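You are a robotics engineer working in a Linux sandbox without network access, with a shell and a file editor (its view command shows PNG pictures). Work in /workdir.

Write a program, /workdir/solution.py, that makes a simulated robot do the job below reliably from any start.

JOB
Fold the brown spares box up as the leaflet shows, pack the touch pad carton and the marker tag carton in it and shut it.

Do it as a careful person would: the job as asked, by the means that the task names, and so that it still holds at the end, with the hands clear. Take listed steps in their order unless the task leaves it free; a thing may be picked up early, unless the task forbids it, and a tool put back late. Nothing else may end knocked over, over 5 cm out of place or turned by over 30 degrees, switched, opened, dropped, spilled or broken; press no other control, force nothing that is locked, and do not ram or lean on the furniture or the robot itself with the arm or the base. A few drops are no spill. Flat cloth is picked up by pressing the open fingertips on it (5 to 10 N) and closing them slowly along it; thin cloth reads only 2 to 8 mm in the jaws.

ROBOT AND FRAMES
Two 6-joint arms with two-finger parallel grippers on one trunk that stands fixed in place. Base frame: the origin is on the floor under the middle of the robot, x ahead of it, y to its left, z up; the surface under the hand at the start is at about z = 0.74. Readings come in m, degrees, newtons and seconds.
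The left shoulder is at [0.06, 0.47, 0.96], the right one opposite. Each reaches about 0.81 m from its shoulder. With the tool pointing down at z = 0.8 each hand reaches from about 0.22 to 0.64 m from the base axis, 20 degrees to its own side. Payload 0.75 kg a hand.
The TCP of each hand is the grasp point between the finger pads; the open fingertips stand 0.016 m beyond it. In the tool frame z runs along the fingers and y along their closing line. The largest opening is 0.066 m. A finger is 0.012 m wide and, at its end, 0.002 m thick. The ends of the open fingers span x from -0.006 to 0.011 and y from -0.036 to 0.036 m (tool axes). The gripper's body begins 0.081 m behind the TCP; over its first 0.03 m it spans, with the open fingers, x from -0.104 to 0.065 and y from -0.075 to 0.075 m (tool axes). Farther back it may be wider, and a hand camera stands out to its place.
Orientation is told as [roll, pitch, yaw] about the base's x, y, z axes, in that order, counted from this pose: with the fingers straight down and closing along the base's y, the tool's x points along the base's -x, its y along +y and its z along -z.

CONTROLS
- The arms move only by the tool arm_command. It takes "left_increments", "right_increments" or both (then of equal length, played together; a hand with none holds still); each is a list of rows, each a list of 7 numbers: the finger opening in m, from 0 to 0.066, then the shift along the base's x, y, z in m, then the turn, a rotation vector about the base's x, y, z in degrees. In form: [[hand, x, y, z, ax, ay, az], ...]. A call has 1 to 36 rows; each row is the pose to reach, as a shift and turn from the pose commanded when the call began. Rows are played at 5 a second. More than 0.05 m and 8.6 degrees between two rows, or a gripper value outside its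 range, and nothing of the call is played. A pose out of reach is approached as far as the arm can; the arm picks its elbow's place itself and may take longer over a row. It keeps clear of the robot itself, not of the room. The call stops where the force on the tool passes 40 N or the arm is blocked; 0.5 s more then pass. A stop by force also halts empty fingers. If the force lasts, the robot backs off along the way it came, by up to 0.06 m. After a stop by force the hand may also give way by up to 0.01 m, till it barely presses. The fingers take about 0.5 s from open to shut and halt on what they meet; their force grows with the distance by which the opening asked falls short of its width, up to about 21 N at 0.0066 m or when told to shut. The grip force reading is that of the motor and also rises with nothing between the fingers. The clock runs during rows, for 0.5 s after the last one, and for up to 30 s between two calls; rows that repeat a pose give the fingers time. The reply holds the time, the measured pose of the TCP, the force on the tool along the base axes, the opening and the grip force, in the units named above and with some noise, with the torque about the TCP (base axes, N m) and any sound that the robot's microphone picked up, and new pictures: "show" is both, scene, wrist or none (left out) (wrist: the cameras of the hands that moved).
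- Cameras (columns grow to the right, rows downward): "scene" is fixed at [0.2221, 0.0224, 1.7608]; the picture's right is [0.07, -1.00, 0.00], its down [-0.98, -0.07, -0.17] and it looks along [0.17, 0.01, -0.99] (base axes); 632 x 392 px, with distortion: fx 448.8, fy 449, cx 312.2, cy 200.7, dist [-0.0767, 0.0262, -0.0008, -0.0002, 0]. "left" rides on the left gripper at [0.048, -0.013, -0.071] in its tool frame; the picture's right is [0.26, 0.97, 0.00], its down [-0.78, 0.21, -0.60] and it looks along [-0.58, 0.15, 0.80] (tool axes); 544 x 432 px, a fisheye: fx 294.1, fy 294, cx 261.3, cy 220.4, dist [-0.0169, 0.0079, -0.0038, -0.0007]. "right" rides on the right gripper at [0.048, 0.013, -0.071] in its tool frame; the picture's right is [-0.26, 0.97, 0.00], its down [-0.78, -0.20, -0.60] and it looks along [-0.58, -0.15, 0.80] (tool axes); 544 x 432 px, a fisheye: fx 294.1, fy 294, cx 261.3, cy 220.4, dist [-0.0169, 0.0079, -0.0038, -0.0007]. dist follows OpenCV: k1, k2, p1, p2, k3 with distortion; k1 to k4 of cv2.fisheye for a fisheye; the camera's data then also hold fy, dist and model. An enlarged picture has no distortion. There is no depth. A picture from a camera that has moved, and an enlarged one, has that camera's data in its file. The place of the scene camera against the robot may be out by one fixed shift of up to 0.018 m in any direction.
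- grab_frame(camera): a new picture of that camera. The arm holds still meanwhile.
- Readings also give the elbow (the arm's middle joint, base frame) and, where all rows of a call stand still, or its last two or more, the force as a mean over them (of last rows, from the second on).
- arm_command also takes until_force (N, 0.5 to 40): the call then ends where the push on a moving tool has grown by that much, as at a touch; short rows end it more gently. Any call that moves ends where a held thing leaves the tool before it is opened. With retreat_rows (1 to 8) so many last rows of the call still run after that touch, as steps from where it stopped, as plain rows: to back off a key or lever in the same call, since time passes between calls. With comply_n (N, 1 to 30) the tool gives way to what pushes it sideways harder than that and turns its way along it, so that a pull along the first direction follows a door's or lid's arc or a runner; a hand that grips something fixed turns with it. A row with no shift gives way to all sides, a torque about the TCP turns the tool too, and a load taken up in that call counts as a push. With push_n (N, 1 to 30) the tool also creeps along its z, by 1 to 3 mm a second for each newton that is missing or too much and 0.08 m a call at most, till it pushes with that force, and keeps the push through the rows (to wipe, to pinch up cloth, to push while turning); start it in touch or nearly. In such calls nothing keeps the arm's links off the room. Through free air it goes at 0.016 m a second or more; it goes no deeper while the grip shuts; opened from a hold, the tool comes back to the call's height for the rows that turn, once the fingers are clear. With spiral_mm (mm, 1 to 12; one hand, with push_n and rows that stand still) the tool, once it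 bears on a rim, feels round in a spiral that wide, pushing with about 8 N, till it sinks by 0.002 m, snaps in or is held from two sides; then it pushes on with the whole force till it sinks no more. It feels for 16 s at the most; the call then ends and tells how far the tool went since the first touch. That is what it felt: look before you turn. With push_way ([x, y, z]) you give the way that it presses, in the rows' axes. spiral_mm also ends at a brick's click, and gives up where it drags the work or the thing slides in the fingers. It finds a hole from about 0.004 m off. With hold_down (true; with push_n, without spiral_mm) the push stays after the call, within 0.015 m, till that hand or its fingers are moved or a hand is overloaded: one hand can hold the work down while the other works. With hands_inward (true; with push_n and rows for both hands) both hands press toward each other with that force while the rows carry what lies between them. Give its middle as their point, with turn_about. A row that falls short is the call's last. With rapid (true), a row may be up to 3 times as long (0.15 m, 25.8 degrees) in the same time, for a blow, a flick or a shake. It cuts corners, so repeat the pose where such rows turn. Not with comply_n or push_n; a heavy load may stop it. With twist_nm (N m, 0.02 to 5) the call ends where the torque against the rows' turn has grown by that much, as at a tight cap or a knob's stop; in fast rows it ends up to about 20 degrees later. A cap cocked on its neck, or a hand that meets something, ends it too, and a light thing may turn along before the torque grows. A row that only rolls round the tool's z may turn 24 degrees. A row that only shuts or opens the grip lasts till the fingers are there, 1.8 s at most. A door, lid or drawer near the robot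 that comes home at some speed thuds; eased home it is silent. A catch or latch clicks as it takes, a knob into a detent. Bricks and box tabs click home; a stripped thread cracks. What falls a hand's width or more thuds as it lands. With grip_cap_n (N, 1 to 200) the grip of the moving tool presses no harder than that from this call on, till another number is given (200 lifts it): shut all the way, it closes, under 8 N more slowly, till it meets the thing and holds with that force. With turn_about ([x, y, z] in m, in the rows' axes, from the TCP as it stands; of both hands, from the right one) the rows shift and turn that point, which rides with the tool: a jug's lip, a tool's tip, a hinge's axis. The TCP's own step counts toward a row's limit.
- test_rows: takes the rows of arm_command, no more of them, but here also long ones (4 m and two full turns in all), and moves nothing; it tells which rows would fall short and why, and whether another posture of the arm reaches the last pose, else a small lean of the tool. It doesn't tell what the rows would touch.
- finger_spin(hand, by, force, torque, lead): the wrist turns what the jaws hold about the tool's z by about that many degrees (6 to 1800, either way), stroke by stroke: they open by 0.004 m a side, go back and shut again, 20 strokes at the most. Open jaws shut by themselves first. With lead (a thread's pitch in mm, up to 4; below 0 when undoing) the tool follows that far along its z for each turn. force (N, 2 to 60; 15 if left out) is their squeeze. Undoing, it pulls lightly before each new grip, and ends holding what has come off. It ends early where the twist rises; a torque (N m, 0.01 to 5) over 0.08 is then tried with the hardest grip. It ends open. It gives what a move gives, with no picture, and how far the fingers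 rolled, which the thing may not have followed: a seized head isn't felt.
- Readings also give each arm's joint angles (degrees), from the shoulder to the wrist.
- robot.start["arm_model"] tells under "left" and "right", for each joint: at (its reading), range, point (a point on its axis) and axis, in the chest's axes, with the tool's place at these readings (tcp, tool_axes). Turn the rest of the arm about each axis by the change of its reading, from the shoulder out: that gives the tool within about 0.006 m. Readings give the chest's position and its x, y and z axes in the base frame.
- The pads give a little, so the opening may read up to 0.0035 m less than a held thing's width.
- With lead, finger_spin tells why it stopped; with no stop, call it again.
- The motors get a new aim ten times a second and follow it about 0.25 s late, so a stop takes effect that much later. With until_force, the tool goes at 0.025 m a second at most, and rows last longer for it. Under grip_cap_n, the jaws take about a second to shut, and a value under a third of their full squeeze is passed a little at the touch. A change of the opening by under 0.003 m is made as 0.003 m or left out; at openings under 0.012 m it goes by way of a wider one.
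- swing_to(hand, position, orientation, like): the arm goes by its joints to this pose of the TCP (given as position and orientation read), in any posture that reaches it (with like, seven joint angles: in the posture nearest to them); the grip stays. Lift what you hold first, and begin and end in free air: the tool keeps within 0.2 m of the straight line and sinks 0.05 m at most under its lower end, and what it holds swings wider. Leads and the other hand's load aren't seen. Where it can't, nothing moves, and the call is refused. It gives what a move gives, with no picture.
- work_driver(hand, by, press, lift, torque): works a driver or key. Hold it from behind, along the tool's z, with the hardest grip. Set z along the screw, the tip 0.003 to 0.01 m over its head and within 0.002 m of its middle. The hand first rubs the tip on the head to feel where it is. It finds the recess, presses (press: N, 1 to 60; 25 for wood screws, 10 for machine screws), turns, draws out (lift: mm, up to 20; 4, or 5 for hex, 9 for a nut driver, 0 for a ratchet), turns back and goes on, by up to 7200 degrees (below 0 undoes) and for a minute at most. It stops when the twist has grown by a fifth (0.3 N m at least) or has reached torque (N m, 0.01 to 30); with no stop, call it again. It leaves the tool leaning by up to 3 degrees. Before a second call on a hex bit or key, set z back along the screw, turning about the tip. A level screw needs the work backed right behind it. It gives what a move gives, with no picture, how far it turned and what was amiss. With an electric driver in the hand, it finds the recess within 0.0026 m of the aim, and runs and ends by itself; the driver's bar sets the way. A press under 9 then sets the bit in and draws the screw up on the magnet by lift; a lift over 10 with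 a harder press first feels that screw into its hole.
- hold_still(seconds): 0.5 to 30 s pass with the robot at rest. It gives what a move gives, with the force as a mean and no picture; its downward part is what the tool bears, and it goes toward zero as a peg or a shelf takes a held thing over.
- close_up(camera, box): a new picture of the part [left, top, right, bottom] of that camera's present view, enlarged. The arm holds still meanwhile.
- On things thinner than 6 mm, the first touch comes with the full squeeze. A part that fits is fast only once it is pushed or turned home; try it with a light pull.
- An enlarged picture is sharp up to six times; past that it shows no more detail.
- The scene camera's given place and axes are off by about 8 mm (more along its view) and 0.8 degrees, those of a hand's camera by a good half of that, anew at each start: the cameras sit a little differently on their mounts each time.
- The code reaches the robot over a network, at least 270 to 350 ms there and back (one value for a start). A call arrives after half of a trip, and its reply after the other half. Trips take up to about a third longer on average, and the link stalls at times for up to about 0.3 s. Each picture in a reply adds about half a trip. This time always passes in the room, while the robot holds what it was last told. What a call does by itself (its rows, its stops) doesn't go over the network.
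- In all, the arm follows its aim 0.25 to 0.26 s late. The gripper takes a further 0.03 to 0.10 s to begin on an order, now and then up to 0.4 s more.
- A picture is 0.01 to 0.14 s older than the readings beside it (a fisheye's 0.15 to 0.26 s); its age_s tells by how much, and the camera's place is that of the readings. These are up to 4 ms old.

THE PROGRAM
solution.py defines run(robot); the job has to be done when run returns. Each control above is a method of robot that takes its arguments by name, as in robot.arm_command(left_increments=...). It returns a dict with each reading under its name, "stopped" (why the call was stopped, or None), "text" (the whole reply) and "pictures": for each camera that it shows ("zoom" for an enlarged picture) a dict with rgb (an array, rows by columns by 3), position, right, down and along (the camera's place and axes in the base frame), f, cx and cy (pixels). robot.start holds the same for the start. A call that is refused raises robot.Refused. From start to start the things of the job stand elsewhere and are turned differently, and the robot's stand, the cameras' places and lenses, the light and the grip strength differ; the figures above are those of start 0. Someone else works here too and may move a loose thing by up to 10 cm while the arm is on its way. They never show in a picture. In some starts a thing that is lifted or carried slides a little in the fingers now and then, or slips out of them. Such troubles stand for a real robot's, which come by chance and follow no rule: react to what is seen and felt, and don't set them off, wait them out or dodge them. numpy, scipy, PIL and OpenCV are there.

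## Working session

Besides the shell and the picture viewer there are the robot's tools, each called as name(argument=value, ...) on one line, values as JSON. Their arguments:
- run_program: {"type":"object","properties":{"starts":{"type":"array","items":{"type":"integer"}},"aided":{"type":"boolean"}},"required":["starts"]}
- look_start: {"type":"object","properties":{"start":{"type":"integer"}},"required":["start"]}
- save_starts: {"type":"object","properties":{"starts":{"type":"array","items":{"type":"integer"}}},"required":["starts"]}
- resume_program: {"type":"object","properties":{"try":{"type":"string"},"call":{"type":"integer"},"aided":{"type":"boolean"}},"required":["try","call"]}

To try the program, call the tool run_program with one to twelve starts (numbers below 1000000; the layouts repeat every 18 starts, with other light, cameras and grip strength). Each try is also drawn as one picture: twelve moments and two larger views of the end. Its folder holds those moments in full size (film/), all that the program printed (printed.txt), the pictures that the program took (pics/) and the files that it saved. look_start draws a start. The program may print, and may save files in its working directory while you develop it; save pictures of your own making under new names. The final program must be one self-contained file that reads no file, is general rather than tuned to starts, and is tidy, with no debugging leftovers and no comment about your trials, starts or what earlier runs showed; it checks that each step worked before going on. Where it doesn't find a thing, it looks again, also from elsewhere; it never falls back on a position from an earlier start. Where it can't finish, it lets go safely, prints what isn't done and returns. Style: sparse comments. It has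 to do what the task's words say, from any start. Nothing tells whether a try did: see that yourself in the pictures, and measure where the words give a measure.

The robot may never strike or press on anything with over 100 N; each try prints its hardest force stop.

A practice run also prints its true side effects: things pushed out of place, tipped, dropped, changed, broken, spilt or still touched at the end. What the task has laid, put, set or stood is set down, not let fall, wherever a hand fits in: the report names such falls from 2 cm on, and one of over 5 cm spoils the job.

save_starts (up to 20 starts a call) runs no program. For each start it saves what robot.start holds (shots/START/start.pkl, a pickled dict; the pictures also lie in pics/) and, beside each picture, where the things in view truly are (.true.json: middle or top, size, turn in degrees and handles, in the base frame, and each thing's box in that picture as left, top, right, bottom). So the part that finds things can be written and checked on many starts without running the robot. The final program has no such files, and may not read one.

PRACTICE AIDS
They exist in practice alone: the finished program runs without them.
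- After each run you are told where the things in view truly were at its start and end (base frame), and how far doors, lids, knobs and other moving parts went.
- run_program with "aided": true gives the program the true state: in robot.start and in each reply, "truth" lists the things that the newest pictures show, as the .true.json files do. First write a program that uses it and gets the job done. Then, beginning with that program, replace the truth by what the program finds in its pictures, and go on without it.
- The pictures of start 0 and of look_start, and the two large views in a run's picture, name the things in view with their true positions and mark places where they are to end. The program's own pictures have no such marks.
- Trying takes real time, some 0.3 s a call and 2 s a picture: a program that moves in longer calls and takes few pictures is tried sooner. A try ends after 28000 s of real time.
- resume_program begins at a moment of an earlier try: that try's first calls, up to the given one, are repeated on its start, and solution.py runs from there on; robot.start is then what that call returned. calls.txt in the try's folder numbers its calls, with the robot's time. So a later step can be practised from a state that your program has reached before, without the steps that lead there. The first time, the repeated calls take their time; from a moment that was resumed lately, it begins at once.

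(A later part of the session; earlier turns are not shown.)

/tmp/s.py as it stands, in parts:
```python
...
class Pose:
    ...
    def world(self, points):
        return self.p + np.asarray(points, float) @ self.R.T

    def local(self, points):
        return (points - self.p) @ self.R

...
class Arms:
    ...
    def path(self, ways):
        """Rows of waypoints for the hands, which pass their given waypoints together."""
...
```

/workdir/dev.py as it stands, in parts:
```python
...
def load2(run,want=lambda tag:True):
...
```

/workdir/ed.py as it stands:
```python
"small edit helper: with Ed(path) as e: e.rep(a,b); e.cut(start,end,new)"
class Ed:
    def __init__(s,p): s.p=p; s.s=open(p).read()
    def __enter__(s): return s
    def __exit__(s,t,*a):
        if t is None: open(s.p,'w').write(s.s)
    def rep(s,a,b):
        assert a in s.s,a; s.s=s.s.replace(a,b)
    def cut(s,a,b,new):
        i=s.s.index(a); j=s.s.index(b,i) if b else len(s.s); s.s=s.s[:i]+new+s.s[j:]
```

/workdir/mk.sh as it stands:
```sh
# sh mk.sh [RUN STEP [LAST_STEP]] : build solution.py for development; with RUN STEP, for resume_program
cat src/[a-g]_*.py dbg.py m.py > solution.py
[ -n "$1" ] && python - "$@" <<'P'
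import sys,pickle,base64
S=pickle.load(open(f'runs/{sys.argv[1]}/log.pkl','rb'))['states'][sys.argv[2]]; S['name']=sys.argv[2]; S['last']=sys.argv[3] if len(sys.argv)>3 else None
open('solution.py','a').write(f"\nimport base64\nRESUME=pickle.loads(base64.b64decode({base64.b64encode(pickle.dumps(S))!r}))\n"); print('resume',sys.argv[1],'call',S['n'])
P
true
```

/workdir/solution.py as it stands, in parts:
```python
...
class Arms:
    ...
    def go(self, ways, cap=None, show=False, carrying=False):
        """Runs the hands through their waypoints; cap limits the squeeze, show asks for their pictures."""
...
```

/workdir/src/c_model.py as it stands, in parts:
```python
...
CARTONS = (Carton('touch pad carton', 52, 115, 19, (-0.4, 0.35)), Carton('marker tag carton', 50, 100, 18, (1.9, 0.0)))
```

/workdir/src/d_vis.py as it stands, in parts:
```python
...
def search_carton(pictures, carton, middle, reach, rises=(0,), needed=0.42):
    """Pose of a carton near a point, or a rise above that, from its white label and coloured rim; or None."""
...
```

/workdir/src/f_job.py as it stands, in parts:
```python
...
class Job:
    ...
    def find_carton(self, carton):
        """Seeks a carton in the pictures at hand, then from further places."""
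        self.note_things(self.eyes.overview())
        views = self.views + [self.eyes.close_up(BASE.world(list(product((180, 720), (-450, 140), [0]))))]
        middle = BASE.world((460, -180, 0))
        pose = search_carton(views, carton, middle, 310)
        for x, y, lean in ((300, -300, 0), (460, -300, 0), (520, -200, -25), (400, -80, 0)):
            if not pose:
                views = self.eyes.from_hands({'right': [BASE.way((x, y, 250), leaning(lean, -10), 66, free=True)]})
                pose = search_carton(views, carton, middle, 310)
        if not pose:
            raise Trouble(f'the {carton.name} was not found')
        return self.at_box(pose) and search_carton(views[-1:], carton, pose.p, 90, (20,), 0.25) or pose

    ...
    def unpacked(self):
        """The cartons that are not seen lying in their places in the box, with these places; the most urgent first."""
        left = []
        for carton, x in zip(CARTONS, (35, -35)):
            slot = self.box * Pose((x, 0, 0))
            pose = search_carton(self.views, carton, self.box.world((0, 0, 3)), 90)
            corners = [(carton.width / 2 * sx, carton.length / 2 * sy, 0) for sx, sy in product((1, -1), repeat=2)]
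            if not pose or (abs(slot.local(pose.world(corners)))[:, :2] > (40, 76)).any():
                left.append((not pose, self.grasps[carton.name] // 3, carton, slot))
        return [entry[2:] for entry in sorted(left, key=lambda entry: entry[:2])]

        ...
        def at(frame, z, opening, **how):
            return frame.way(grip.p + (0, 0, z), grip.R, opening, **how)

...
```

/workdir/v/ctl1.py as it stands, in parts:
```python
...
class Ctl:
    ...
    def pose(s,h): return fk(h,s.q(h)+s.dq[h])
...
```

```bash
cd /workdir; cat src/c_model.py src/d_vis.py
```

```text
# Shapes

class Slab:
    """A convex flat piece of a part, with samples along the edges of both its faces."""

    def __init__(self, part, corners, thickness=3):
        corners = np.array(corners, float)
        self.part, self.planes, samples = part, [(0, 0, 1, thickness), (0, 0, -1, 0)], []
        for start, end in zip(corners, np.roll(corners, -1, 0)):
            length = norm(end - start)
            along = (end - start) / length
            out = vec(along[1], -along[0])
            out *= np.sign(out @ (start - corners.mean(0)))
            self.planes.append((*out, 0, out @ start))
            count = int((length - 4) / 5)
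            for k in range(count):
                point = start + along * (2 + (length - 4) * (k + 0.5) / count)
                samples += [((*point, z), (*along, 0), (*out, 0), (0, 0, up)) for z, up in ((0, -1), (thickness, 1))]
        self.planes = np.array(self.planes, float)
        self.points, self.along, self.out, self.face = np.array(samples, float).transpose(1, 0, 2)

    def entry(self, eye, targets):
        """At what part of the way to each target the slab is met (infinite if never), and whether on a cut edge."""
        rate = self.planes[:, :3] @ (targets - eye).T + 1e-12
        at = (self.planes[:, 3] - self.planes[:, :3] @ eye)[:, None] / rate
        inward = np.where(rate < 0, at, 0)
        first, last = inward.max(0), np.where(rate > 0, at, np.inf).min(0)
        return np.where(first < last, first, np.inf), inward[:2].max(0) < first


def render(slabs, poses, eye, targets, behind=(np.inf, 0)):
    """Depth and label of the face that is met first on the way to each target; label 0 for none."""
    depth, label = behind
    for slab in slabs:
        near, on_edge = slab.entry(poses[slab.part].local(eye), poses[slab.part].local(targets))
        label = np.where(near < depth, 2 * list(poses).index(slab.part) + 1 + on_edge, label)
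        depth = np.minimum(near, depth)
    return depth, label


def mirrored(half):
    return half + [(-x, y) for x, y in half[::-1]]


FLANK = {1: 'far', -1: 'near'}
END = {1: 'back', -1: 'front'}
FRONT = 'front wall', 'wall top', 'inner wall'

# Panel: the panel that it hangs on, a point of their crease, and the way it extends from there.
CREASES = {
    'front wall': ('floor', (0, -91.6), (0, -1)),
    'wall top': ('front wall', (0, -139.6), (0, -1)),
    'inner wall': ('wall top', (0, -146.5), (0, -1)),
    'back wall': ('floor', (0, 91.6), (0, 1)),
    'lid': ('back wall', (0, 139.7), (0, 1)),
    'flap': ('lid', (0, 312.8), (0, 1)),
    **{f'{flank} side': ('floor', (86.5 * sx, 0), (sx, 0)) for sx, flank in FLANK.items()},
    **{f'{flank} wing': ('lid', (81.8 * sx, 0), (sx, 0)) for sx, flank in FLANK.items()},
    **{f'{flank} {end} ear': (f'{flank} side', (0, 88.2 * sy), (0, sy))
       for flank in FLANK.values() for sy, end in END.items()},
}
MIDDLE_PANELS = {
    'floor': [(86.5, -91.6), (86.5, 91.6)],
    'front wall': [(88, -139.6), (88, -91.6)],
    'wall top': [(84, -146.5), (84, -139.6)],
    'inner wall': [(81, -193), (83.5, -146.5)],
    'back wall': [(86.7, 91.6), (86.7, 139.7)],
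    'lid': [(82.5, 139.7), (82.5, 312.8)],
    'flap': [(77, 312.8), (66, 352.3)],
}
FLANK_PANELS = {
    '{} side': [(86.5, -88.2), (134.8, -88.2), (134.8, 88.2), (86.5, 88.2)],
    '{} front ear': [(90, -88.2), (90, -148.5), (122.5, -148.5), (133, -130), (133, -88.2)],
    '{} back ear': [(90, 88.2), (133, 88.2), (133, 124), (122.5, 143), (90, 143)],
    '{} wing': [(81.8, 146), (88, 147), (95.5, 150.5), (110.6, 167.5), (122, 189), (122, 290.6), (81.8, 305.7)],
    'inner wall': [(30, -193), (33, -196), (62, -196), (65, -193)],
}
BOX_SLABS = [Slab(name, mirrored(half)) for name, half in MIDDLE_PANELS.items()] + [
    Slab(name.format(flank), [(x * sx, y) for x, y in corners])
    for name, corners in FLANK_PANELS.items() for sx, flank in FLANK.items()]


def hanging_on(creases):
    """The slabs that move with these creases."""
    moved = set(creases)
    for name, (parent, _, _) in CREASES.items():
        if parent in moved:
            moved.add(name)
    return [slab for slab in BOX_SLABS if slab.part in moved]


def outline(slabs, poses):
    return np.vstack([poses[slab.part].world(slab.points) for slab in slabs])


def panels(floor, folds):
    """Pose of each panel, given the floor's pose and the angles of the creases."""
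    poses = {'floor': floor}
    for name, (parent, (x, y), (dx, dy)) in CREASES.items():
        angle, crease = folds.get(name, 0), vec(x, y, 1.5)
        turn = rot(dy * angle, -dx * angle)
        poses[name] = poses[parent] * Pose(crease - turn @ crease, turn)
    return poses


@dataclass
class Carton:
    """Size, and colour as the step in warmth and green from the table's."""
    name: str
    width: float
    length: float
    height: float
    hue: tuple


CARD_HUE, WHITE_HUE = (0.8, 0.0), (0.28, 0.0)
CARTONS = (Carton('touch pad carton', 52, 115, 19, (-0.4, 0.35)), Carton('marker tag carton', 50, 100, 18, (1.9, 0.0)))


# Pictures

class Picture:
    """A picture with its camera, and its colours as steps in warmth and green from the table's."""

    def __init__(self, data, tints):
        """tints: the table's colour in this camera's pictures so far, which stands in where no table shows."""
        self.data = data
        self.given = Pose(vec(*data['position']) * 1000, np.column_stack([data['right'], data['down'], data['along']]))
        self.camera = self.given
        logs = np.log(cv2.GaussianBlur(data['rgb'].astype(np.float32), (0, 0), 0.7) + 4)
        self.light = logs.mean(2)
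        colour = np.dstack([logs[..., 0] - logs[..., 2], logs[..., 1] - (logs[..., 0] + logs[..., 2]) / 2])
        tints.append(self.table_colour(colour[self.light > np.log(60)][::5]))
        usual = np.median(tints, axis=0)
        self.colour = colour - (tints[-1] if norm(tints[-1] - usual) < 0.08 else usual)
        self.table = (np.linalg.norm(self.colour, axis=2) < 0.13) & (self.light > np.log(40))
        self.sharp = cv2.GaussianBlur(abs(self.light - cv2.GaussianBlur(self.light, (0, 0), 1.5)), (0, 0), 1)

    @staticmethod
    def table_colour(samples):
        """The bluest colour that covers a fair part of the picture."""
        samples = samples[abs(samples[:, 1] - 0.03) < 0.1]
        for warmth in np.arange(-0.6, -0.02, 0.02):
            if (abs(samples[:, 0] - warmth) < 0.04).sum() > 800:
                for _ in range(4):
                    colour = np.median(samples[abs(samples[:, 0] - warmth) < 0.08], axis=0)
                    warmth = colour[0]
                return colour
        return vec(-0.2, 0.03)

    def toward(self, hue):
        """How far each pixel's colour lies from the table's (0) toward a hue (1), and how far aside of that."""
        return self.colour @ hue / norm(hue) ** 2, abs(self.colour @ (-hue[1], hue[0])) / norm(hue)

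    def share(self, hue):
        share, aside = self.toward(hue)
        return share, (share > 0.62) & (share < 1.5) & (aside < 0.08 + 0.08 * norm(hue)) & (self.light > np.log(25))

    def clear(self, pixels):
        return (pixels > 4).all(-1) & (pixels < vec(*self.table.shape[::-1]) - 5).all(-1)

    def project(self, points, camera=None):
        data = self.data
        x, y, z = np.moveaxis((camera or self.camera).local(points), -1, 0)
        k = data.get('dist')
        if data.get('model') == 'fisheye':
            radius = np.hypot(x, y) + 1e-9
            angle = np.minimum(np.arctan2(radius, z), 1.4)
            scale = angle * np.polyval([*k[::-1], 1], angle ** 2) / radius
            x, y = x * scale, y * scale
        else:
            x, y = x / np.maximum(z, 1), y / np.maximum(z, 1)
            if k is not None:
                r2 = np.minimum(x * x + y * y, 2)
                scale = 1 + r2 * (k[0] + r2 * (k[1] + r2 * k[4]))
                x, y = (x * scale + 2 * k[2] * x * y + k[3] * (r2 + 2 * x * x),
                        y * scale + 2 * k[3] * x * y + k[2] * (r2 + 2 * y * y))
        return np.stack([data['cx'] + data['f'] * x, data['cy'] + data.get('fy', data['f']) * y], axis=-1)

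    def at(self, image, points):
        return sample(image, self.project(points), 0)


def sample(image, pixels, order=1):
    return map_coordinates(image.astype(np.float32), [pixels[..., 1], pixels[..., 0]], order=order)


def unit(vectors):
    return vectors / (np.linalg.norm(vectors, axis=-1, keepdims=True) + 1e-12)


class Contour:
    """The samples of a shape's outline against the table that a camera sees."""

    def __init__(self, picture, camera, slabs, poses):
        rows = []
        for index, slab in enumerate(slabs):
            pose = poses[slab.part]
            sight = pose.local(camera.p) - slab.points
            rim = (sight * slab.out).sum(1) * (sight * slab.face).sum(1) < 0
            away = unit(np.cross(slab.along, sight))
            away *= np.sign((away * (slab.out + slab.face)).sum(1, keepdims=True))
            rows.append(np.column_stack([np.full(len(rim), index), slab.points, pose.world(slab.points),
                                         slab.along @ pose.R.T, away @ pose.R.T])[rim])
        index, local, points, along, away = np.split(np.vstack(rows), [1, 4, 7, 10], axis=1)
        pixels = picture.project(points, camera)
        normals = unit(picture.project(points + along, camera) - pixels)[:, ::-1] * (1, -1)
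        scale = (normals * (picture.project(points + away, camera) - pixels)).sum(1, keepdims=True)
        seen = picture.clear(pixels)
        for offset in (0.3, 2, 5):
            seen &= render(slabs, poses, camera.p, points + away * offset / abs(scale))[1] == 0
        self.picture = picture
        self.index, self.local = index[seen, 0].astype(int), local[seen]
        self.pixels, self.normals = pixels[seen], (normals * np.sign(scale))[seen]

    def match(self, hue, reach):
        """Looks across the outline, up to reach pixels either way, for a step from the hue to the table."""
        share, inside = self.picture.share(hue)
        offsets = np.arange(-reach - 3, reach + 3.1, 0.5)
        line = self.pixels[:, None] + self.normals[:, None] * offsets[:, None]
        level, inside, table = sample(share, line), sample(inside, line, 0), sample(self.picture.table, line, 0)
        step = (level[:, 3:-9] - level[:, 9:-3]) * inside[:, :-12] * table[:, 12:] * (1 - 0.2 * abs(offsets[6:-6]) / reach)
        best, rows = step.argmax(1), np.arange(len(step))[:, None]
        near = best[:, None] + np.arange(13)
        blend = (0.8 - level) * np.exp(sample(self.picture.light, line))
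        slope = np.maximum(np.diff(blend[rows, near], axis=1), 0) ** 2 + 1e-12
        self.shift = (slope * (offsets[near[:, 1:]] - 0.25)).sum(1) / slope.sum(1)
        self.found = step.max(1, initial=0) > 0.3
        self.missed = ~self.found & (np.maximum(table.mean(1), inside.mean(1)) > 0.9)

    def misfit(self, camera, turns, shifts):
        """Pixels by which the outline misses the steps found, with each slab turned and shifted as given."""
        index, use = self.index[self.found], self.found
        pixels = self.picture.project(shifts[index] + np.einsum('nij,nj->ni', turns[index], self.local[use]), camera)
        return ((pixels - self.pixels[use]) * self.normals[use]).sum(1) - self.shift[use]


def fit_edges(pictures, slabs, hue, predict, spread, reaches, further=lambda change: ()):
    """Finds the change, of about the given spread, at which predict's cameras and poses match the pictures."""
    change, contours = np.zeros(len(spread)), []
    for reach in reaches:
        cameras, poses = predict(change * spread)
        contours = [Contour(picture, camera, slabs, poses) for picture, camera in zip(pictures, cameras)]
        for contour in contours:
            contour.match(hue, reach)

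        def misfit(guess):
            moved, placed = predict(guess * spread)
            turns, shifts = (np.array([getattr(placed[slab.part], key) for slab in slabs]) for key in 'Rp')
            error = np.concatenate([contour.misfit(camera, turns, shifts) for contour, camera in zip(contours, moved)])
            return np.r_[np.sign(error) * np.sqrt(np.log1p((error * 4 / reach) ** 2)), guess, further(guess * spread)]

        change = least_squares(misfit, change, method='lm', max_nfev=4 * (len(change) + 1)).x
    return change * spread, contours


class Patch:
    """Sight lines of a picture across some points, along which card or table is seen."""

    def __init__(self, picture, points):
        self.eye, middle = picture.camera.p, points.mean(0)
        frame, distance = Pose(self.eye, pointing(middle - self.eye, (0, 1, 0))), norm(middle - self.eye)
        local = frame.local(points)
        spots = local[:, :2] * distance / np.maximum(local[:, 2:], 60)
        low, high = spots.min(0) - 8, spots.max(0) + 8
        cell = max(np.sqrt(np.prod(high - low) / 12000), 0.8)
        grid = np.meshgrid(np.arange(low[0], high[0], cell), np.arange(low[1], high[1], cell), distance)
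        targets = frame.world(np.reshape(grid, (3, -1)).T)
        pixels = picture.project(targets)
        share, aside = (sample(image, pixels) for image in picture.toward(CARD_HUE))
        light = sample(picture.light, pixels)
        known = (share > -0.2) & (share < 1.8) & (aside < 0.14) & (light > np.log(22)) & picture.clear(pixels)
        self.targets, self.card, self.light, self.area = targets[known], share[known] > 0.5, light[known], cell ** 2
        self.sharp = np.minimum(sample(picture.sharp, pixels[known]) / 0.1, 1)

    def mismatch(self, label):
        """Area that the labels do not explain: each face is card of one brightness, and its cut edges show sharply."""
        faces, light = label[self.card], self.light[self.card]
        mean = np.bincount(faces, light, 1) / np.maximum(np.bincount(faces, None, 1), 1)
        shading = np.where(faces > 0, np.minimum(2.2 * (light - mean[faces]) ** 2, 0.8), 1)
        edges = 6 * (0.45 - self.sharp[(label > 0) & (label % 2 == 0)])
        return self.area * (shading.sum() + edges.sum() + (label[~self.card] > 0).sum())


def likeliest(pictures, floor, folds, guesses):
    """The guess at some creases' angles that explains the pictures best; where they tell nothing, the nearest."""
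    moving = hanging_on(guesses[0])
    shapes = [panels(floor, {**folds, **guess}) for guess in guesses]
    costs = vec(*(sum(abs(angle - folds[name]) for name, angle in guess.items()) for guess in guesses)) * 4
    for picture in pictures:
        patch = Patch(picture, np.vstack([outline(moving, poses) for poses in shapes]))
        rest = render([slab for slab in BOX_SLABS if slab not in moving], shapes[0], patch.eye, patch.targets)
        costs += [patch.mismatch(render(moving, poses, patch.eye, patch.targets, rest)[1]) for poses in shapes]
    return guesses[np.argmin(costs)]


def rough_guesses(crease):
    if crease == 'front wall':
        curls = (0, 0), (20, 10), (40, 20), (55, 30), (55, 60), (70, 80), (83, 96)
        return [dict(zip(FRONT, (angle, *curl))) for angle in range(0, 91, 10) for curl in curls]
    if crease == 'back wall':
        return [{crease: a, 'lid': b} for a in range(-2, 91, 10) for b in range(-8, 96, 5)]
    return [{crease: a} for a in range(-45 if 'ear' in crease else -3, 106, 3)]


def agreement(contours):
    """The share of the predicted outline that the pictures confirm, of what they can tell."""
    found, missed = (sum(getattr(contour, kind).sum() for contour in contours) for kind in ('found', 'missed'))
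    return found / (found + missed + 5)


def fit_box(pictures, pose, folds, reaches, slabs=BOX_SLABS, play=()):
    """The box's pose and creases, each within about its play, from its outline; and how well they agree with it."""
    play = dict(play)

    def state(change):
        return slid(pose, change), {**folds, **{name: folds[name] + turn for name, turn in zip(play, change[3:])}}

    def predict(change):
        return [picture.camera for picture in pictures], panels(*state(change))

    change, contours = fit_edges(pictures, slabs, CARD_HUE, predict, vec(15, 15, 4, *play.values()), reaches)
    return *state(change), agreement(contours)


def measure_box(pictures, pose, folds, worked):
    """Like fit_box, where the worked creases may stand at any angle."""
    steady = [slab for slab in BOX_SLABS if slab not in hanging_on(worked)]
    pose, folds, _ = fit_box(pictures, pose, folds, (30, 14, 6, 3), steady)
    play, lone = dict.fromkeys(CREASES, 1), []
    for crease in worked:
        guess = likeliest(pictures, pose, folds, rough_guesses(crease))
        folds.update(guess)
        play.update(dict.fromkeys(guess, 2 if len(guess) == 1 else 6))
        lone += [crease] * (len(guess) == 1)
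    pose, folds, fit = fit_box(pictures, pose, folds, (16, 8, 4, 3), play=play)
    for crease in lone:
        folds.update(likeliest(pictures, pose, folds, [{crease: folds[crease] + turn} for turn in range(-3, 4)]))
    return pose, folds, fit


def table_grid(x, y, half, cell, z=TABLE):
    steps = np.arange(-half, half + 0.1, cell)
    return np.dstack([*np.meshgrid(x + steps, y + steps, indexing='ij'), np.full((len(steps),) * 2, z)])


def search_box(picture, pose, folds, turns):
    """Coarse pose of the box anywhere within reach, from its shape in a view of the whole table."""
    grid = table_grid(400, 0, 650, 5)
    seen = picture.at(picture.share(CARD_HUE)[1], grid) - picture.at(picture.table, grid)
    patch = table_grid(*pose.p[:2], 380, 5)
    shape = render(BOX_SLABS, panels(pose, folds), picture.camera.p, patch.reshape(-1, 3))[1] > 0
    shape = shape.reshape(patch.shape[:2]).astype(np.float32)
    shape = 2 * shape - cv2.dilate(shape, np.ones((9, 9)))
    score, cell, turn = best_match(seen, shape, turns)
    return Pose.on_table(*grid[cell][:2], heading(pose.R[:, 0]) + turn) if score > 0.25 else None


def best_match(maps, shapes, turns):
    """Score, cell and turn at which the shapes fit the maps best."""
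    middle, found = len(shapes) // 2, []
    for turn in turns:
        turned = cv2.warpAffine(shapes, cv2.getRotationMatrix2D((middle, middle), turn, 1), shapes.shape[:2])
        _, score, _, (col, row) = cv2.minMaxLoc(cv2.matchTemplate(maps, turned, cv2.TM_CCORR))
        found.append((score / abs(shapes).sum(), (row + middle, col + middle), turn))
    return max(found)


def search_carton(pictures, carton, middle, reach, rises=(0,), needed=0.42):
    """Pose of a carton near a point, or a rise above that, from its white label and coloured rim; or None."""
    x, y, _ = abs(table_grid(0, 0, 64, 2)).transpose(2, 0, 1)
    label, top = (np.clip(np.minimum(carton.width * kx - x, carton.length * ky - y) / 2 + 0.5, 0, 1)
                  for kx, ky in ((0.4, 0.42), (0.5, 0.5)))
    shapes = np.dstack([2 * label - top, 2 * top - 2.5 * label]).astype(np.float32)
    found = []
    for picture, rise in product(pictures, rises):
        grid = table_grid(*middle[:2], reach + 64, 2, middle[2] + carton.height + rise)
        pixels = picture.project(grid)
        known = picture.clear(pixels) & (sample(picture.light, pixels) > np.log(32))
        share, aside = (sample(image, pixels) for image in picture.toward(carton.hue))
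        glare = np.percentile(np.r_[picture.light[picture.table], 6], 40) + 0.25
        white = np.linalg.norm(picture.colour - WHITE_HUE, axis=2) < 0.26
        white &= ~picture.table | (picture.light > min(glare, 5.5))
        rim = np.where(aside < 0.25 + 0.15 * share, np.clip(5 * share - 2, -1, 1), -1)
        maps = np.dstack([2 * sample(white, pixels) - 1, rim]) * known[..., None]
        found.append((*best_match(maps.astype(np.float32), shapes, range(0, 180, 3)), rise))
    score, cell, turn, rise = max(found)
    return Pose((*grid[cell][:2], middle[2] + rise), rot(z=turn)) if score > needed else None


def clutter(picture):
    """Points all over whatever stands on the table, and points beyond its edges."""
    grid = table_grid(400, 0, 600, 5)
    table = picture.at(picture.table, grid).astype(np.uint8)
    hull = cv2.convexHull(cv2.findNonZero(cv2.morphologyEx(table, cv2.MORPH_OPEN, np.ones((9, 9)))))
    top = cv2.erode(cv2.fillConvexPoly(np.zeros_like(table), hull, 1), np.ones((9, 9)))
    taken = cv2.morphologyEx(top * (1 - table), cv2.MORPH_OPEN, np.ones((3, 3)))
    return grid[::2, ::2][taken[::2, ::2] > 0], grid[::2, ::2][top[::2, ::2] == 0]
```

```bash
cd /workdir; cat > /tmp/e.py <<'E'
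from ed import Ed
with Ed('src/f_job.py') as e:
    e.rep("""            pose = search_carton(self.views, carton, self.box.world((0, 0, 3)), 90)
            corners = [(carton.width / 2 * sx, carton.length / 2 * sy, 0) for sx, sy in product((1, -1), repeat=2)]
            if not pose or (abs(slot.local(pose.world(corners)))[:, :2] > (40, 76)).any():
                left.append((not pose, self.grasps[carton.name] // 3, carton, slot))
""","""            poses = [pose for view in self.views if (pose := search_carton([view], carton, self.box.world((0, 0, 3)), 90))]
            corners = [(carton.width / 2 * sx, carton.length / 2 * sy, 0) for sx, sy in product((1, -1), repeat=2)]
            if not poses or any((abs(slot.local(pose.world(corners)))[:, :2] > (42, 78)).any() for pose in poses):
                left.append((not poses, self.grasps[carton.name] // 3, carton, slot))
""")
    e.rep("90, (20,), 0.25) or pose","90, (20,), 0.32) or pose")
E
PYTHONPATH=. python /tmp/e.py; python --version; cat dry.py | head -90; cat drop.py; cat m.py
```

```text
Python 3.13.15
"kinematic dry run with clearance checks: python dry.py layout..."
import sys,pickle,json,io,contextlib,traceback,itertools
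import lib0
cn=dict(vars(lib0)); exec(open('box0.py').read(),cn); exec(open('coll.py').read(),cn)
ns={}; exec(compile(open('solution.py').read(),'solution.py','exec'),ns); globals().update({k:v for k,v in ns.items() if not k.startswith('__')}); ns['DRY']=True; ns['RESUME']=None
Hull,_box,hdist=cn['Hull'],cn['_box'],cn['hdist']; I=(np.eye(3),np.zeros(3))
TRUE=json.load(open('true_pose.json'))
def obstacles(st):
    T={x['name']:x for x in json.load(open(f'shots/{st}/pics/000_scene.true.json'))['things']}; O={}
    for k in('touch pad carton','marker tag carton'):
        s=vec(*T[k]['size'])*500; O[k[:6]]=(Hull(_box((-s[0],s[0]),(-s[1],s[1]),(-s[2],s[2]))),(rot(z=T[k]['yaw']),vec(*T[k]['centre'])*1e3))
    b={9:(.5,-.42),14:(.72,-.1)}.get(st) or T['tennis ball']['centre']; u=np.random.default_rng(0).normal(size=(60,3)); O['ball']=(Hull(unit(u)*35,20),(np.eye(3),vec(b[0]*1e3,b[1]*1e3,777)))
    L=[(665,165,740),(425,517,740),(779,246,1002),(541,598,1002),(900,330,740)] if st==14 else [(640,-150,740),(640,350,740),(782,-150,1002),(782,350,1002),(950,0,740)]
    O['leaflet']=(Hull(np.array(L,float),20),I); return O
class Mock:
    class Refused(Exception): pass
    def __init__(s,st):
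        s.start=pickle.load(open(f'shots/{st}/start.pkl','rb')); s.start['truth']=json.load(open(f'shots/{st}/pics/000_scene.true.json'))['things']; s.r=dict(s.start,stopped=None,text='heard: click, click'); s.c={}; s.r['pictures']['zoom']=s.r['pictures']['scene']
    def put(s,h,P,o=None):
        s.r=dict(s.r); s.r[h+'_position']=list(P.p/1e3); s.r[h+'_orientation']=list(Rotation.from_matrix(P.R@DOWN).as_euler('xyz',degrees=True)); s.c[h]=P
        if o is not None: s.r[h+'_opening']=o if o>0 or s.r[h+"_opening"]<0.05 else 0.062 if s.r[h+"_opening"]>0.06 else 0.052
    def arm_command(s,**k):
        for h in HANDS:
            rows=k.get(h+'_increments')
            if not rows: continue
            assert len(rows)<=36; P=last=s.c[h]
            for r in rows:
                N=Pose(P.p+vec(*r[1:4])*1e3,rot(*r[4:])@P.R); assert norm(N.p-last.p)<=50 and norm(rotvec(N.R@last.R.T))<=8.6 and 0<=r[0]<=0.066; last=N; s.put(h,N,r[0])
        return s.r
    def swing_to(s,hand,position,orientation,like=None): s.put(hand,Pose(vec(*position)*1e3,Rotation.from_euler('xyz',orientation,degrees=True).as_matrix()@DOWN)); return s.r
    def grab_frame(s,**k): return s.r
    close_up=hold_still=grab_frame
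import os; ONLY=os.environ.get('FROM')
go0=Arms.go; SEEN={}; CUR={}
OLD={'near side':'Ls','far side':'Rs','near front ear':'LF','far front ear':'RF','near back ear':'LB','far back ear':'RB','front wall':'fw','wall top':'wt','inner wall':'iw','back wall':'bw','lid':'lid','near wing':'Lw','far wing':'Rw','flap':'fl'}
def go(g,ways,**k):
    path=g.path(ways); cur=dict(g.goal); bad={}; last={}
    for i,row in enumerate(path):
        cur.update(row)
        for h,w in row.items():
            q=joints(h,w.tool())
            if q is None: bad[h[0],'REACH']=0; continue
            if q[1]>65 or q[4]<14 or abs(q[5])>170 or abs(q[3])>170 or q[4]>121 or (h in last and abs(q-last[h]).max()>20): bad[h[0],'JOINT']=str(q.round())
            last[h]=q
        if i%3 and i<len(path)-1: continue
        G={h:cn['gripper'](h,w.tool().p/1e3,w.R,max(w.opening,2*abs(w.spot[1]))/1e3) for h,w in cur.items()}; job=CUR.get('job')
        D=cn['clearance'](G,(job.box.p/1e3,job.box.R,{OLD[k]:v for k,v in job.folds.items()}) if job and job.box and any(w.free for own in ways.values() for w in own) and not any(w.free is False for own in ways.values() for w in own[:1]) and i<free_rows(g,ways) else None)
        for h,gr in G.items():
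            for kk,(a,T) in gr.items():
                for n,(b,U) in OBS.items(): D[h[0]+':'+kk,n]=hdist(a,T,b,U)
        for kk,d in D.items():
            if d<(-3 if kk[0][2:4] in('f+','f-') and kk[1]=='table' else 8): bad[kk]=min(round(d),bad.get(kk,99))
    if bad:
        f=[x for x in traceback.extract_stack() if x.filename=='solution.py' and x.name not in('go','from_hands','approach')][-1]; t='  %s:%d '%(f.name,f.lineno)+' '.join('%s-%s:%s'%(*k,v) for k,v in bad.items())
        if t not in SEEN: SEEN[t]=1; print(st,t,file=sys.stderr)
    go0(g,ways,**k)
def free_rows(g,ways):
    n=max(max([i+1 for i,w in enumerate(own) if w.free],default=0) for own in ways.values()); return len(g.path({h:own[:n] for h,own in ways.items()}))
Arms.go=go
tool0=Arms.tool; Arms.tool=lambda s,h: s.goal[h].tool() if getattr(s,'unsure',1)==False else tool0(s,h)
init0=Job.__init__
def init(s,r): init0(s,r); CUR['job']=s
Job.__init__=init
def adjust(s,blank,pictures): s.contours=[]; t=TRUE[st]; return Pose.on_table(t[0]*1e3,t[1]*1e3,t[2])
Eyes.adjust=adjust

Job.check_swing=lambda j: None
fetch0=Job.fetch
def fetch(j,c,pose,slot):
    fetch0(j,c,pose,slot); g=j.arms.goal['right'].point; print(st,'fetch',c.name,pose.p.round(),g.round(),file=sys.stderr); CP[c.name]=Pose.on_table(*g[:2],heading(pose.R[:,0])); OBS.pop(c.name[:6],0)
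Job.fetch=fetch
pack0=Job.pack
def pack(j):
    c,slot=j.unpacked()[0]; OBS.pop(c.name[:6],0); p=CP[c.name]; pack0(j)
    if p is CP[c.name]: CP[c.name]=slot
Job.pack=pack
ns['search_carton']=lambda pics,c,mid,reach,*a: None if a else CP[c.name] if norm(CP[c.name].p-mid)<reach*1.4 else None
ns['measure_box']=lambda v,box,folds,w:(HOOK(box,folds,w) or (box,folds,1)); ns['fit_box']=lambda v,box,folds,r:(box,folds,1)
clutter0=ns['clutter']; ns['clutter']=lambda p:(np.vstack([Pose(U[1],U[0]).world(np.array([(x,y,0) for x in (-25,0,25) for y in (-55,0,55)])*(1,1 if n!='ball' else .5,1)) for n,(b,U) in OBS.items() if n!='leaflet']),clutter0(p)[1])
gap0=Arms.gap; Arms.gap=lambda s,h: 50 if 'pack' in ns['TAG'][0] and s.goal[h].opening==0 else gap0(s,h)
def HOOK(box,folds,w): return None
if os.environ.get('HOOK'): exec(open(os.environ['HOOK']).read())
for st in map(int,sys.argv[1:]):
    OBS=obstacles(st); m=Mock(st); T={x['name']:x for x in m.start.pop('truth')}; CP={c.name:Pose.on_table(T[c.name]['centre'][0]*1e3,T[c.name]['centre'][1]*1e3,T[c.name]['yaw']) for c in CARTONS}
    for k in ('SUMMARY','COUNT'): ns[k].clear()
    with contextlib.redirect_stdout(io.StringIO()) as o: ns['run'](m)
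    print(st,*[l for l in o.getvalue().split('\n') if l[:2]!='==' and 'heard' not in l])

_from=Eyes.from_hands
def from_hands(e,ways,**k):
    j=JOB[0]
    if k.get('carrying') and DROP:
        y=DROP.pop(0); a,b=ways['right']
        if y is not None:
            ya,yb=j.box.local(a.point)[1],j.box.local(b.point)[1]; m=leg_point('right',a,b,np.clip((y-ya)/(yb-ya),0,1))
            j.go({'right':[a,m,replace(m,opening=66,wait=4),replace(m,wait=3)]}); ways={**ways,'right':[b]}; print('dropped at',j.box.local(m.point))
    return _from(e,ways,**k)
Eyes.from_hands=from_hands
_run=run
VERBOSE=False
_survey=Job.survey; _carry=carry_out; _find=Job.find_blank; _attempt=attempt; _measure=measure_box
def measure_box(*a):
    r=_measure(*a)
    if r[2]<0.9: print('  fit %.2f'%r[2])
    return r
def survey(j,worked):
    name=TAG[0]; TAG[0]+='.'; _survey(j,worked); TAG[0]=name; R=j.eyes.robot; t='== %s #%d %s %s'%(name,R.n,xyz(j.box),short({k:j.folds[k] for k in worked+('lid',)*('back wall' in worked)+FRONT*('front wall' in worked)}))
    if R.truth and not DRY:
        d=xyz((GAUGE[0]*true_state(R.truth)[0]).inverse()*j.box); e={k:j.folds[k]-v for k,v in R.angles.items()}
        bad=('POSE%s'%d if abs(d*(1,1,3)).max()>2.2 else '')+' '.join('%s%+.0f'%(ABBR[k],v) for k,v in e.items() if abs(v)>(4 if k in worked else 9))
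        if bad: t+=' ERR '+bad
    LINES.append(t); SUMMARY.append(t)
def attempt(j,act):
    TAG[0]=getattr(act,'func',act).__name__+''.join('%+d'%v for v in getattr(act,'args',())); save_state(j,str(len(STATES))); STATES[str(len(STATES)-1)]['step']=STEP[0]; LINES.append('-- state %d'%(len(STATES)-1))
    n=j.eyes.robot.n; ok=_attempt(j,act)
    if not ok: print('  (in %s, state %d, #%d-%d)'%(TAG[0],len(STATES)-1,n,j.eyes.robot.n))
    return ok
def find_blank(j):
    TAG[0]='cal'
    if RESUME: load_state(j); j.survey(()) if 'pack' in RESUME['step'] else 0; return
    _find(j)
    if j.box and j.eyes.robot.truth and not DRY: GAUGE[0]=j.box*true_state(j.eyes.robot.truth)[0].inverse()
STEP=['']; SUMMARY=[]; COUNT=[]
def carry_out(j,step):
    if RESUME and not STEP[0] and step.name!=RESUME['step']: return
    if RESUME and RESUME['last'] and RESUME['last'] in STEP[0]: return
    STEP[0]=step.name; n=len(SUMMARY)
    try: _carry(j,step)
    finally: COUNT.append(len(SUMMARY)-n)
_init=Job.__init__
def init(j,robot): _init(j,robot); JOB[0]=j
Job.survey,Job.find_blank,Job.__init__=survey,find_blank,init
def run(robot):
    try: _run(Spy(robot))
    finally:
        print('tries',''.join(map(str,COUNT)),*[s for s in SUMMARY[:-1] if 'ERR' in s][:4],*SUMMARY[-1:],sep='\n')
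        if not DRY: pickle.dump(dict(pics=PICS,states=STATES),open('log.pkl','wb')); open('trace.txt','w').write('\n'.join(LINES))
```

```bash
cd /workdir; cat > /tmp/e.py <<'E'
from ed import Ed
with Ed('src/f_job.py') as e:
    e.rep("""            poses = [pose for view in self.views if (pose := search_carton([view], carton, self.box.world((0, 0, 3)), 90))]
""","""            poses = list(filter(None, (search_carton([view], carton, self.box.world((0, 0, 3)), 90) for view in self.views)))
""")
with Ed('dry.py') as e:
    e.rep("lambda pics,c,mid,reach,*a: None if a else","lambda pics,c,mid,reach,*a: None if a and reach!=40 else")
E
PYTHONPATH=. python /tmp/e.py; awk 'length>124{print FILENAME": "FNR": "length}' src/*.py; sh mk.sh; timeout 550 python dry.py 0 14 2>&1 | tail -30
```

```text
src/f_job.py: 458: 125
src/f_job.py: 505: 125
14   raise_side:1107 r-JOINT:[58. 40. 97.  6. 14. 53.]
14   raise_side:1108 r-JOINT:[58. 40. 97.  6. 14. 53.]
14   raise_side:1120 r-JOINT:[58. 40. 97.  6. 14. 53.]
14 fetch marker tag carton [589. -59. 740.] [ 540. -180.  848.]
0 The box is folded, packed and shut. tries 12211111111121 
14 The box is folded, packed and shut. tries 12211111111131 
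```

```bash
cd /workdir; cat /tmp/c.py; cat /tmp/c2.py; cat dev.py | head -50
```

```text
import pickle,sys,glob,numpy as np
for r in sorted(glob.glob('runs/%s_*'%sys.argv[1])):
    L=pickle.load(open(r+'/log.pkl','rb')); p=[p for p in L['pics'] if p['tag'].startswith('pack')][-1]; T={t['name']:t for t in p['truth']}; b=T['brown spares box']; o=r[-8:]
    for n in ('touch pad carton','marker tag carton'):
        t=T.get(n)
        if not t: o+=' ?'; continue
        d=(np.array(t['centre'])-b['centre'])*1e3; a=np.radians(b['yaw']); o+=' | %5.1f %5.1f z%.1f yaw%4.0f tilt%.0f'%(d[0]*np.cos(a)+d[1]*np.sin(a),-d[0]*np.sin(a)+d[1]*np.cos(a),d[2],(t['yaw']-b['yaw'])%180,t.get('tilt',0))
    print(o)
import pickle,sys,numpy as np
L=pickle.load(open('runs/%s/log.pkl'%sys.argv[1],'rb')); last=None
for i,p in enumerate(L['pics']):
    T={t['name']:t for t in p['truth']}; b=T.get('brown spares box'); o=''
    if not b: continue
    for n in ('touch pad carton','marker tag carton'):
        t=T.get(n)
        if not t: o+=' | ?'; continue
        d=(np.array(t['centre'])-b['centre'])*1e3; a=np.radians(b['yaw']); o+=' | %4.0f %4.0f z%.0f yaw%4.0f tilt%.0f'%(d[0]*np.cos(a)+d[1]*np.sin(a),-d[0]*np.sin(a)+d[1]*np.cos(a),d[2],(t['yaw']-b['yaw'])%180,t.get('tilt',0))
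    if o!=last and '?' not in o[:5]: print(i,p['n'],p['tag'],p['source'],o); last=o
"offline helpers"
import pickle,json,os,sys,time,glob
for _f in sorted(glob.glob('/workdir/src/[a-g]_*.py')): exec(compile(open(_f).read(),_f,'exec'))
np.set_printoptions(precision=2,suppress=True,linewidth=200)
TRUE={int(k):v for k,v in json.load(open('/workdir/true_pose.json')).items()} if isinstance(json.load(open('/workdir/true_pose.json')),dict) else json.load(open('/workdir/true_pose.json'))
def xyz(P): return vec(*P.p[:2],heading(P.R[:,0]))
def draw(pic,contours=(),scale=1):
    v=cv2.resize(cv2.cvtColor(pic.data['rgb'],cv2.COLOR_RGB2BGR),None,fx=scale,fy=scale,interpolation=cv2.INTER_CUBIC)
    for c in contours:
        for p,f,s in zip(c.pixels,c.found,c.shift): cv2.circle(v,tuple(((p+.5)*scale).astype(int)),1,((0,255,0) if abs(s)<1 else (0,255,255)) if f else (0,0,255),-1)
    return v
def sheet(V,cols,out='/workdir/v/a.png',scale=1):
    from mont import mont; mont(V,out,cols,scale)
exec(open('/workdir/dbg.py').read().split('class Spy')[0])
def load(run):
    D=pickle.load(open(f'/workdir/runs/{run}/log.pkl','rb')); out=[]
    for d in D['pics']:
        p=Picture({**d['data'],'rgb':cv2.imdecode(d['data']['rgb'],1)},[]); p.source=d['source']; p.joints=d['joints']; p.camera=Pose(*d['camera']); p.tag=d['tag']; p.truth=d['truth']; p.n=d['n']; p.seat=None if p.joints is None else tool_pose(p.source,p.joints).inverse()*p.given; out.append(p)
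    return out
class FakeArms: 
    def __init__(s): s.error={h:np.zeros(14) for h in HANDS}
def load2(run,want=lambda tag:True):
    "groups of pictures taken together: dict(tag,pics,true pose,true angles,belief pose,belief folds)"
    D=pickle.load(open(f'/workdir/runs/{run}/log.pkl','rb')); out=[]
    for d in D['pics']:
        if not want(d['tag']): continue
        p=Picture({**d['data'],'rgb':cv2.imdecode(d['data']['rgb'],1)},[]); p.source=d['source']; p.joints=d['joints']; p.camera=Pose(*d['camera']); p.n=d['n']
        if not out or out[-1]['tag']!=d['tag'] or p.source in [q.source for q in out[-1]['pics']] or d['n']-out[-1]['n']>4: out.append(dict(run=run,tag=d['tag'],pics=[]))
        P=true_state(d['truth'])[0]
        out[-1]['pics'].append(p); out[-1].update(n=d['n'],pose=P and Pose(*d['gauge'])*P,angles=d['angles'],box=Pose(*d['belief'][0]),folds=d['belief'][1],truth=d['truth'],gauge=Pose(*d['gauge']))
    return out
def wire(pic,pose,folds,scale=1,colour=(0,255,0),v=None):
    if v is None: v=cv2.resize(cv2.cvtColor(pic.data['rgb'],cv2.COLOR_RGB2BGR),None,fx=scale,fy=scale,interpolation=cv2.INTER_CUBIC)
    P=panels(pose,folds); X=np.vstack([P[s.part].world(s.points) for s in BOX_SLABS]); X=X[render(BOX_SLABS,P,pic.camera.p,X)[0]>0.998]
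    for p in pic.project(X): cv2.circle(v,tuple(((p+.5)*scale).astype(int)),0,colour,-1)
    return v
def crop(p,pose,folds,slabs=None,size=400,over=None):
    P=panels(pose,folds); X=p.project(outline(slabs or BOX_SLABS,P)); H,W=p.table.shape; lo=np.clip(X.min(0)-15,0,(W-20,H-20)).astype(int); hi=np.clip(X.max(0)+15,20,(W,H)).astype(int)
    s=3; v=wire(p,pose,over,s) if over else cv2.resize(cv2.cvtColor(p.data['rgb'],cv2.COLOR_RGB2BGR),None,fx=s,fy=s,interpolation=cv2.INTER_CUBIC)
    v=v[lo[1]*s:hi[1]*s,lo[0]*s:hi[0]*s]; k=size/max(v.shape[:2]); return cv2.resize(v,None,fx=k,fy=k,interpolation=cv2.INTER_AREA)
```

```bash
cd /workdir; cat > /tmp/e.py <<'E'
from ed import Ed
with Ed('src/f_job.py') as e:
    e.rep("""        left = []
        for carton, x in zip(CARTONS, (35, -35)):
            slot = self.box * Pose((x, 0, 0))
            poses = list(filter(None, (search_carton([view], carton, self.box.world((0, 0, 3)), 90) for view in self.views)))
""","""        left, floor = [], self.box.world((0, 0, 3))
        for carton, x in zip(CARTONS, (35, -35)):
            slot = self.box * Pose((x, 0, 0))
            poses = list(filter(None, (search_carton([view], carton, floor, 90) for view in self.views)))
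""")
E
PYTHONPATH=. python /tmp/e.py; awk 'length>124{print FILENAME": "FNR": "$0}' src/*.py
cat > /tmp/u.py <<'E'
exec(open('/workdir/dev.py').read())
for r in sorted(glob.glob('/workdir/runs/06[15]_*')):
    r=os.path.basename(r); o=[]
    for g in load2(r,lambda t:t.startswith('pack.') or t.startswith('fold_flap.')):
        if len(g['pics'])<3: continue
        j=Job.__new__(Job); j.box=g['box']; j.views=g['pics']; j.grasps=Counter()
        o.append(g['tag'][:4]+':'+''.join(c.name[0] for c,_ in j.unpacked()))
    print(r,*o,flush=True)
E
timeout 570 python /tmp/u.py
```

```text
src/f_job.py: 505:             self.go({'right': [at(frame, 82, 0), at(frame, 30, 0, step=10), at(frame, z, 0, step=4, wait=1)]}, carrying=True)
061_start19 fold:tm pack:m pack:
061_start22 fold:tm pack:m pack:
061_start24 fold:tm pack:m pack:
061_start26 fold:tm pack:m pack:
061_start29 fold:tm pack:m pack:
061_start30 fold:tm pack:tm pack:m pack:
061_start31 fold:tm pack:m pack:
061_start33 fold:tm pack:m pack:m pack:
061_start34 fold:tm pack:m pack:m pack:
061_start35 fold:tm pack:m pack:m pack:
065_start36 fold:tm pack:m pack:
065_start38 fold:tm pack:m pack:
065_start39 fold:tm pack:m pack:
065_start41 fold:tm pack:m pack:
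065_start43 fold:tm pack:m pack:
065_start45 fold:tm pack:m pack:
065_start46 fold:tm pack:m pack:
065_start48 fold:tm pack:m pack:
065_start50 fold:tm pack:m pack:
065_start53 fold:tm pack:m pack:m pack:
```

```bash
cd /workdir; cat > /tmp/e.py <<'E'
from ed import Ed
with Ed('src/f_job.py') as e:
    e.rep("""            self.go({'right': [at(frame, 82, 0), at(frame, 30, 0, step=10), at(frame, z, 0, step=4, wait=1)]}, carrying=True)
            loose = width + 6
""","""            lower, loose = [at(frame, 82, 0), at(frame, 30, 0, step=10), at(frame, z, 0, step=4, wait=1)], width + 6
            self.go({'right': lower}, carrying=True)
""")
E
PYTHONPATH=. python /tmp/e.py; awk 'length>124{print FILENAME": "FNR": "$0}' src/*.py; sh mk.sh 065_start48 16; cat drop.py >> solution.py; echo "DROP=[-200,None,-50]" >> solution.py; python -c "exec(open('solution.py').read())"
```

```text
resume 065_start48 call 146
```

resume_program(try="065_start48", call=146, aided=true)

```text
start 48: the program ran to its end; ended at 857 s after 56 calls; force stops 0; side effects: none; picture: runs/068_start48/film.png
truly, at the start (base frame, m): brown spares box middle [0.441, 0.029, 0.741], turned 6.0 degrees; touch pad carton middle [0.341, -0.258, 0.749], turned 114.0 degrees; brown spares box inside top [0.44, 0.03, 0.743], turned 6.0 degrees; marker tag carton middle [0.575, -0.222, 0.749], turned 92.0 degrees; brown spares box left side middle [0.331, 0.016, 0.741], turned to 0.0 degrees (shut 90.0, open 0.0); brown spares box left back ear middle [0.318, 0.131, 0.741], turned to 0.0 degrees (shut 90.0, open 0.0); brown spares box back wall middle [0.428, 0.144, 0.741], turned to -0.0 degrees (shut 90.0, open 0.0); brown spares box left front ear middle [0.344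, -0.1, 0.741], turned to -0.0 degrees (shut 90.0, open 0.0); brown spares box front wall middle [0.454, -0.086, 0.741], turned to -0.0 degrees (shut 90.0, open 0.0); brown spares box wall top middle [0.457, -0.114, 0.741], turned to -0.0 degrees (shut 90.0, open 0.0); brown spares box right side middle [0.551, 0.041, 0.741], turned to 0.0 degrees (shut 90.0, open 0.0); brown spares box inner wall middle [0.46, -0.14, 0.741], turned to 0.0 degrees (shut 90.0, open 0.0); brown spares box left lid wing middle [0.315, 0.245, 0.741], turned to 0.0 degrees (shut 90.0, open 0.0); brown spares box right back ear middle [0.538, 0.155, 0.741], turned to 0.0 degrees (shut 90.0, open 0.0); tennis ball middle [0.499, -0.361, 0.777], turned -78.0 degrees; brown spares box lid middle [0.415, 0.253, 0.741], turned to 0.0 degrees (shut 90.0, open 0.0)
truly, at the end (base frame, m): brown spares box middle [0.396, 0.032, 0.741], turned 0.0 degrees; brown spares box inside top [0.396, 0.034, 0.743], turned 0.0 degrees; brown spares box wall top middle [0.397, -0.056, 0.79], turned to 81.7 degrees (shut 90.0, open 0.0); brown spares box front wall middle [0.397, -0.06, 0.766], turned to 89.5 degrees (shut 90.0, open 0.0); brown spares box lid flap middle [0.396, -0.048, 0.771], turned to 87.2 degrees (shut 90.0, open 0.0); brown spares box inner wall middle [0.396, -0.053, 0.767], turned to 97.4 degrees (shut 90.0, open 0.0); tennis ball middle [0.499, -0.361, 0.777], turned -78.0 degrees; small black dish middle [0.499, -0.361, 0.75], turned -78.0 degrees; brown spares box lid middle [0.396, 0.039, 0.79], turned to 92.4 degrees (shut 90.0, open 0.0); brown spares box left lid wing middle [0.314, 0.035, 0.771], turned to 91.0 degrees (shut 90.0, open 0.0); brown spares box left side middle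 [0.309, 0.031, 0.766], turned to 89.8 degrees (shut 90.0, open 0.0); brown spares box right lid wing middle [0.478, 0.037, 0.771], turned to 90.0 degrees (shut 90.0, open 0.0); brown spares box right side middle [0.482, 0.033, 0.766], turned to 89.9 degrees (shut 90.0, open 0.0); brown spares box back wall middle [0.395, 0.125, 0.766], turned to 87.3 degrees (shut 90.0, open 0.0)
truly, parts that move: brown spares box left side turns from 90 (shut) to 0 (open) degrees: 0 at the start, 0 to 90.1 on the way, 89.8 at the end; brown spares box left back ear turns from 90 (shut) to 0 (open) degrees: 0 at the start, 0 to 90.1 on the way, 89.4 at the end; brown spares box back wall turns from 90 (shut) to 0 (open) degrees: -0 at the start, -0 to 90.5 on the way, 87.3 at the end; brown spares box left front ear turns from 90 (shut) to 0 (open) degrees: -0 at the start, -0 to -0 on the way, -0 at the end; brown spares box front wall turns from 90 (shut) to 0 (open) degrees: -0 at the start, -0 to 90.5 on the way, 89.5 at the end; brown spares box wall top turns from 90 (shut) to 0 (open) degrees: -0 at the start, -0 to 81.7 on the way, 81.7 at the end; brown spares box right side turns from 90 (shut) to 0 (open) degrees: 0 at the start, 0 to 90 on the way, 89.9 at the end; brown spares box inner wall turns from 90 (shut) to 0 (open) degrees: 0 at the start, 0 to 97.5 on the way, 97.4 at the end
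dropped at [ -30.4 -200.    82. ]
Looking again, since the touch pad carton has slipped.
  (in pack, state 1, #148-156)
dropped at [  4.3 -50.   82. ]
Looking again, since the marker tag carton has slipped.
  (in pack, state 3, #168-176)
The box is folded, packed and shut.
tries
41
== close_lid #202 [395.9  30.9   0.4] bw=87 lid=93 Nw=93 Fw=78 fl=94 ERR fl+7 Fw-12
```

```bash
cd /workdir; cat src/[a-g]_*.py > solution.py; python -c "import ast;ast.parse(open('solution.py').read())"; python -m pyflakes solution.py 2>&1 | head; cp -r src old/src_ctx11; wc solution.py
```

```text
python3.13: No module named pyflakes
 1586  9625 79492 solution.py
```

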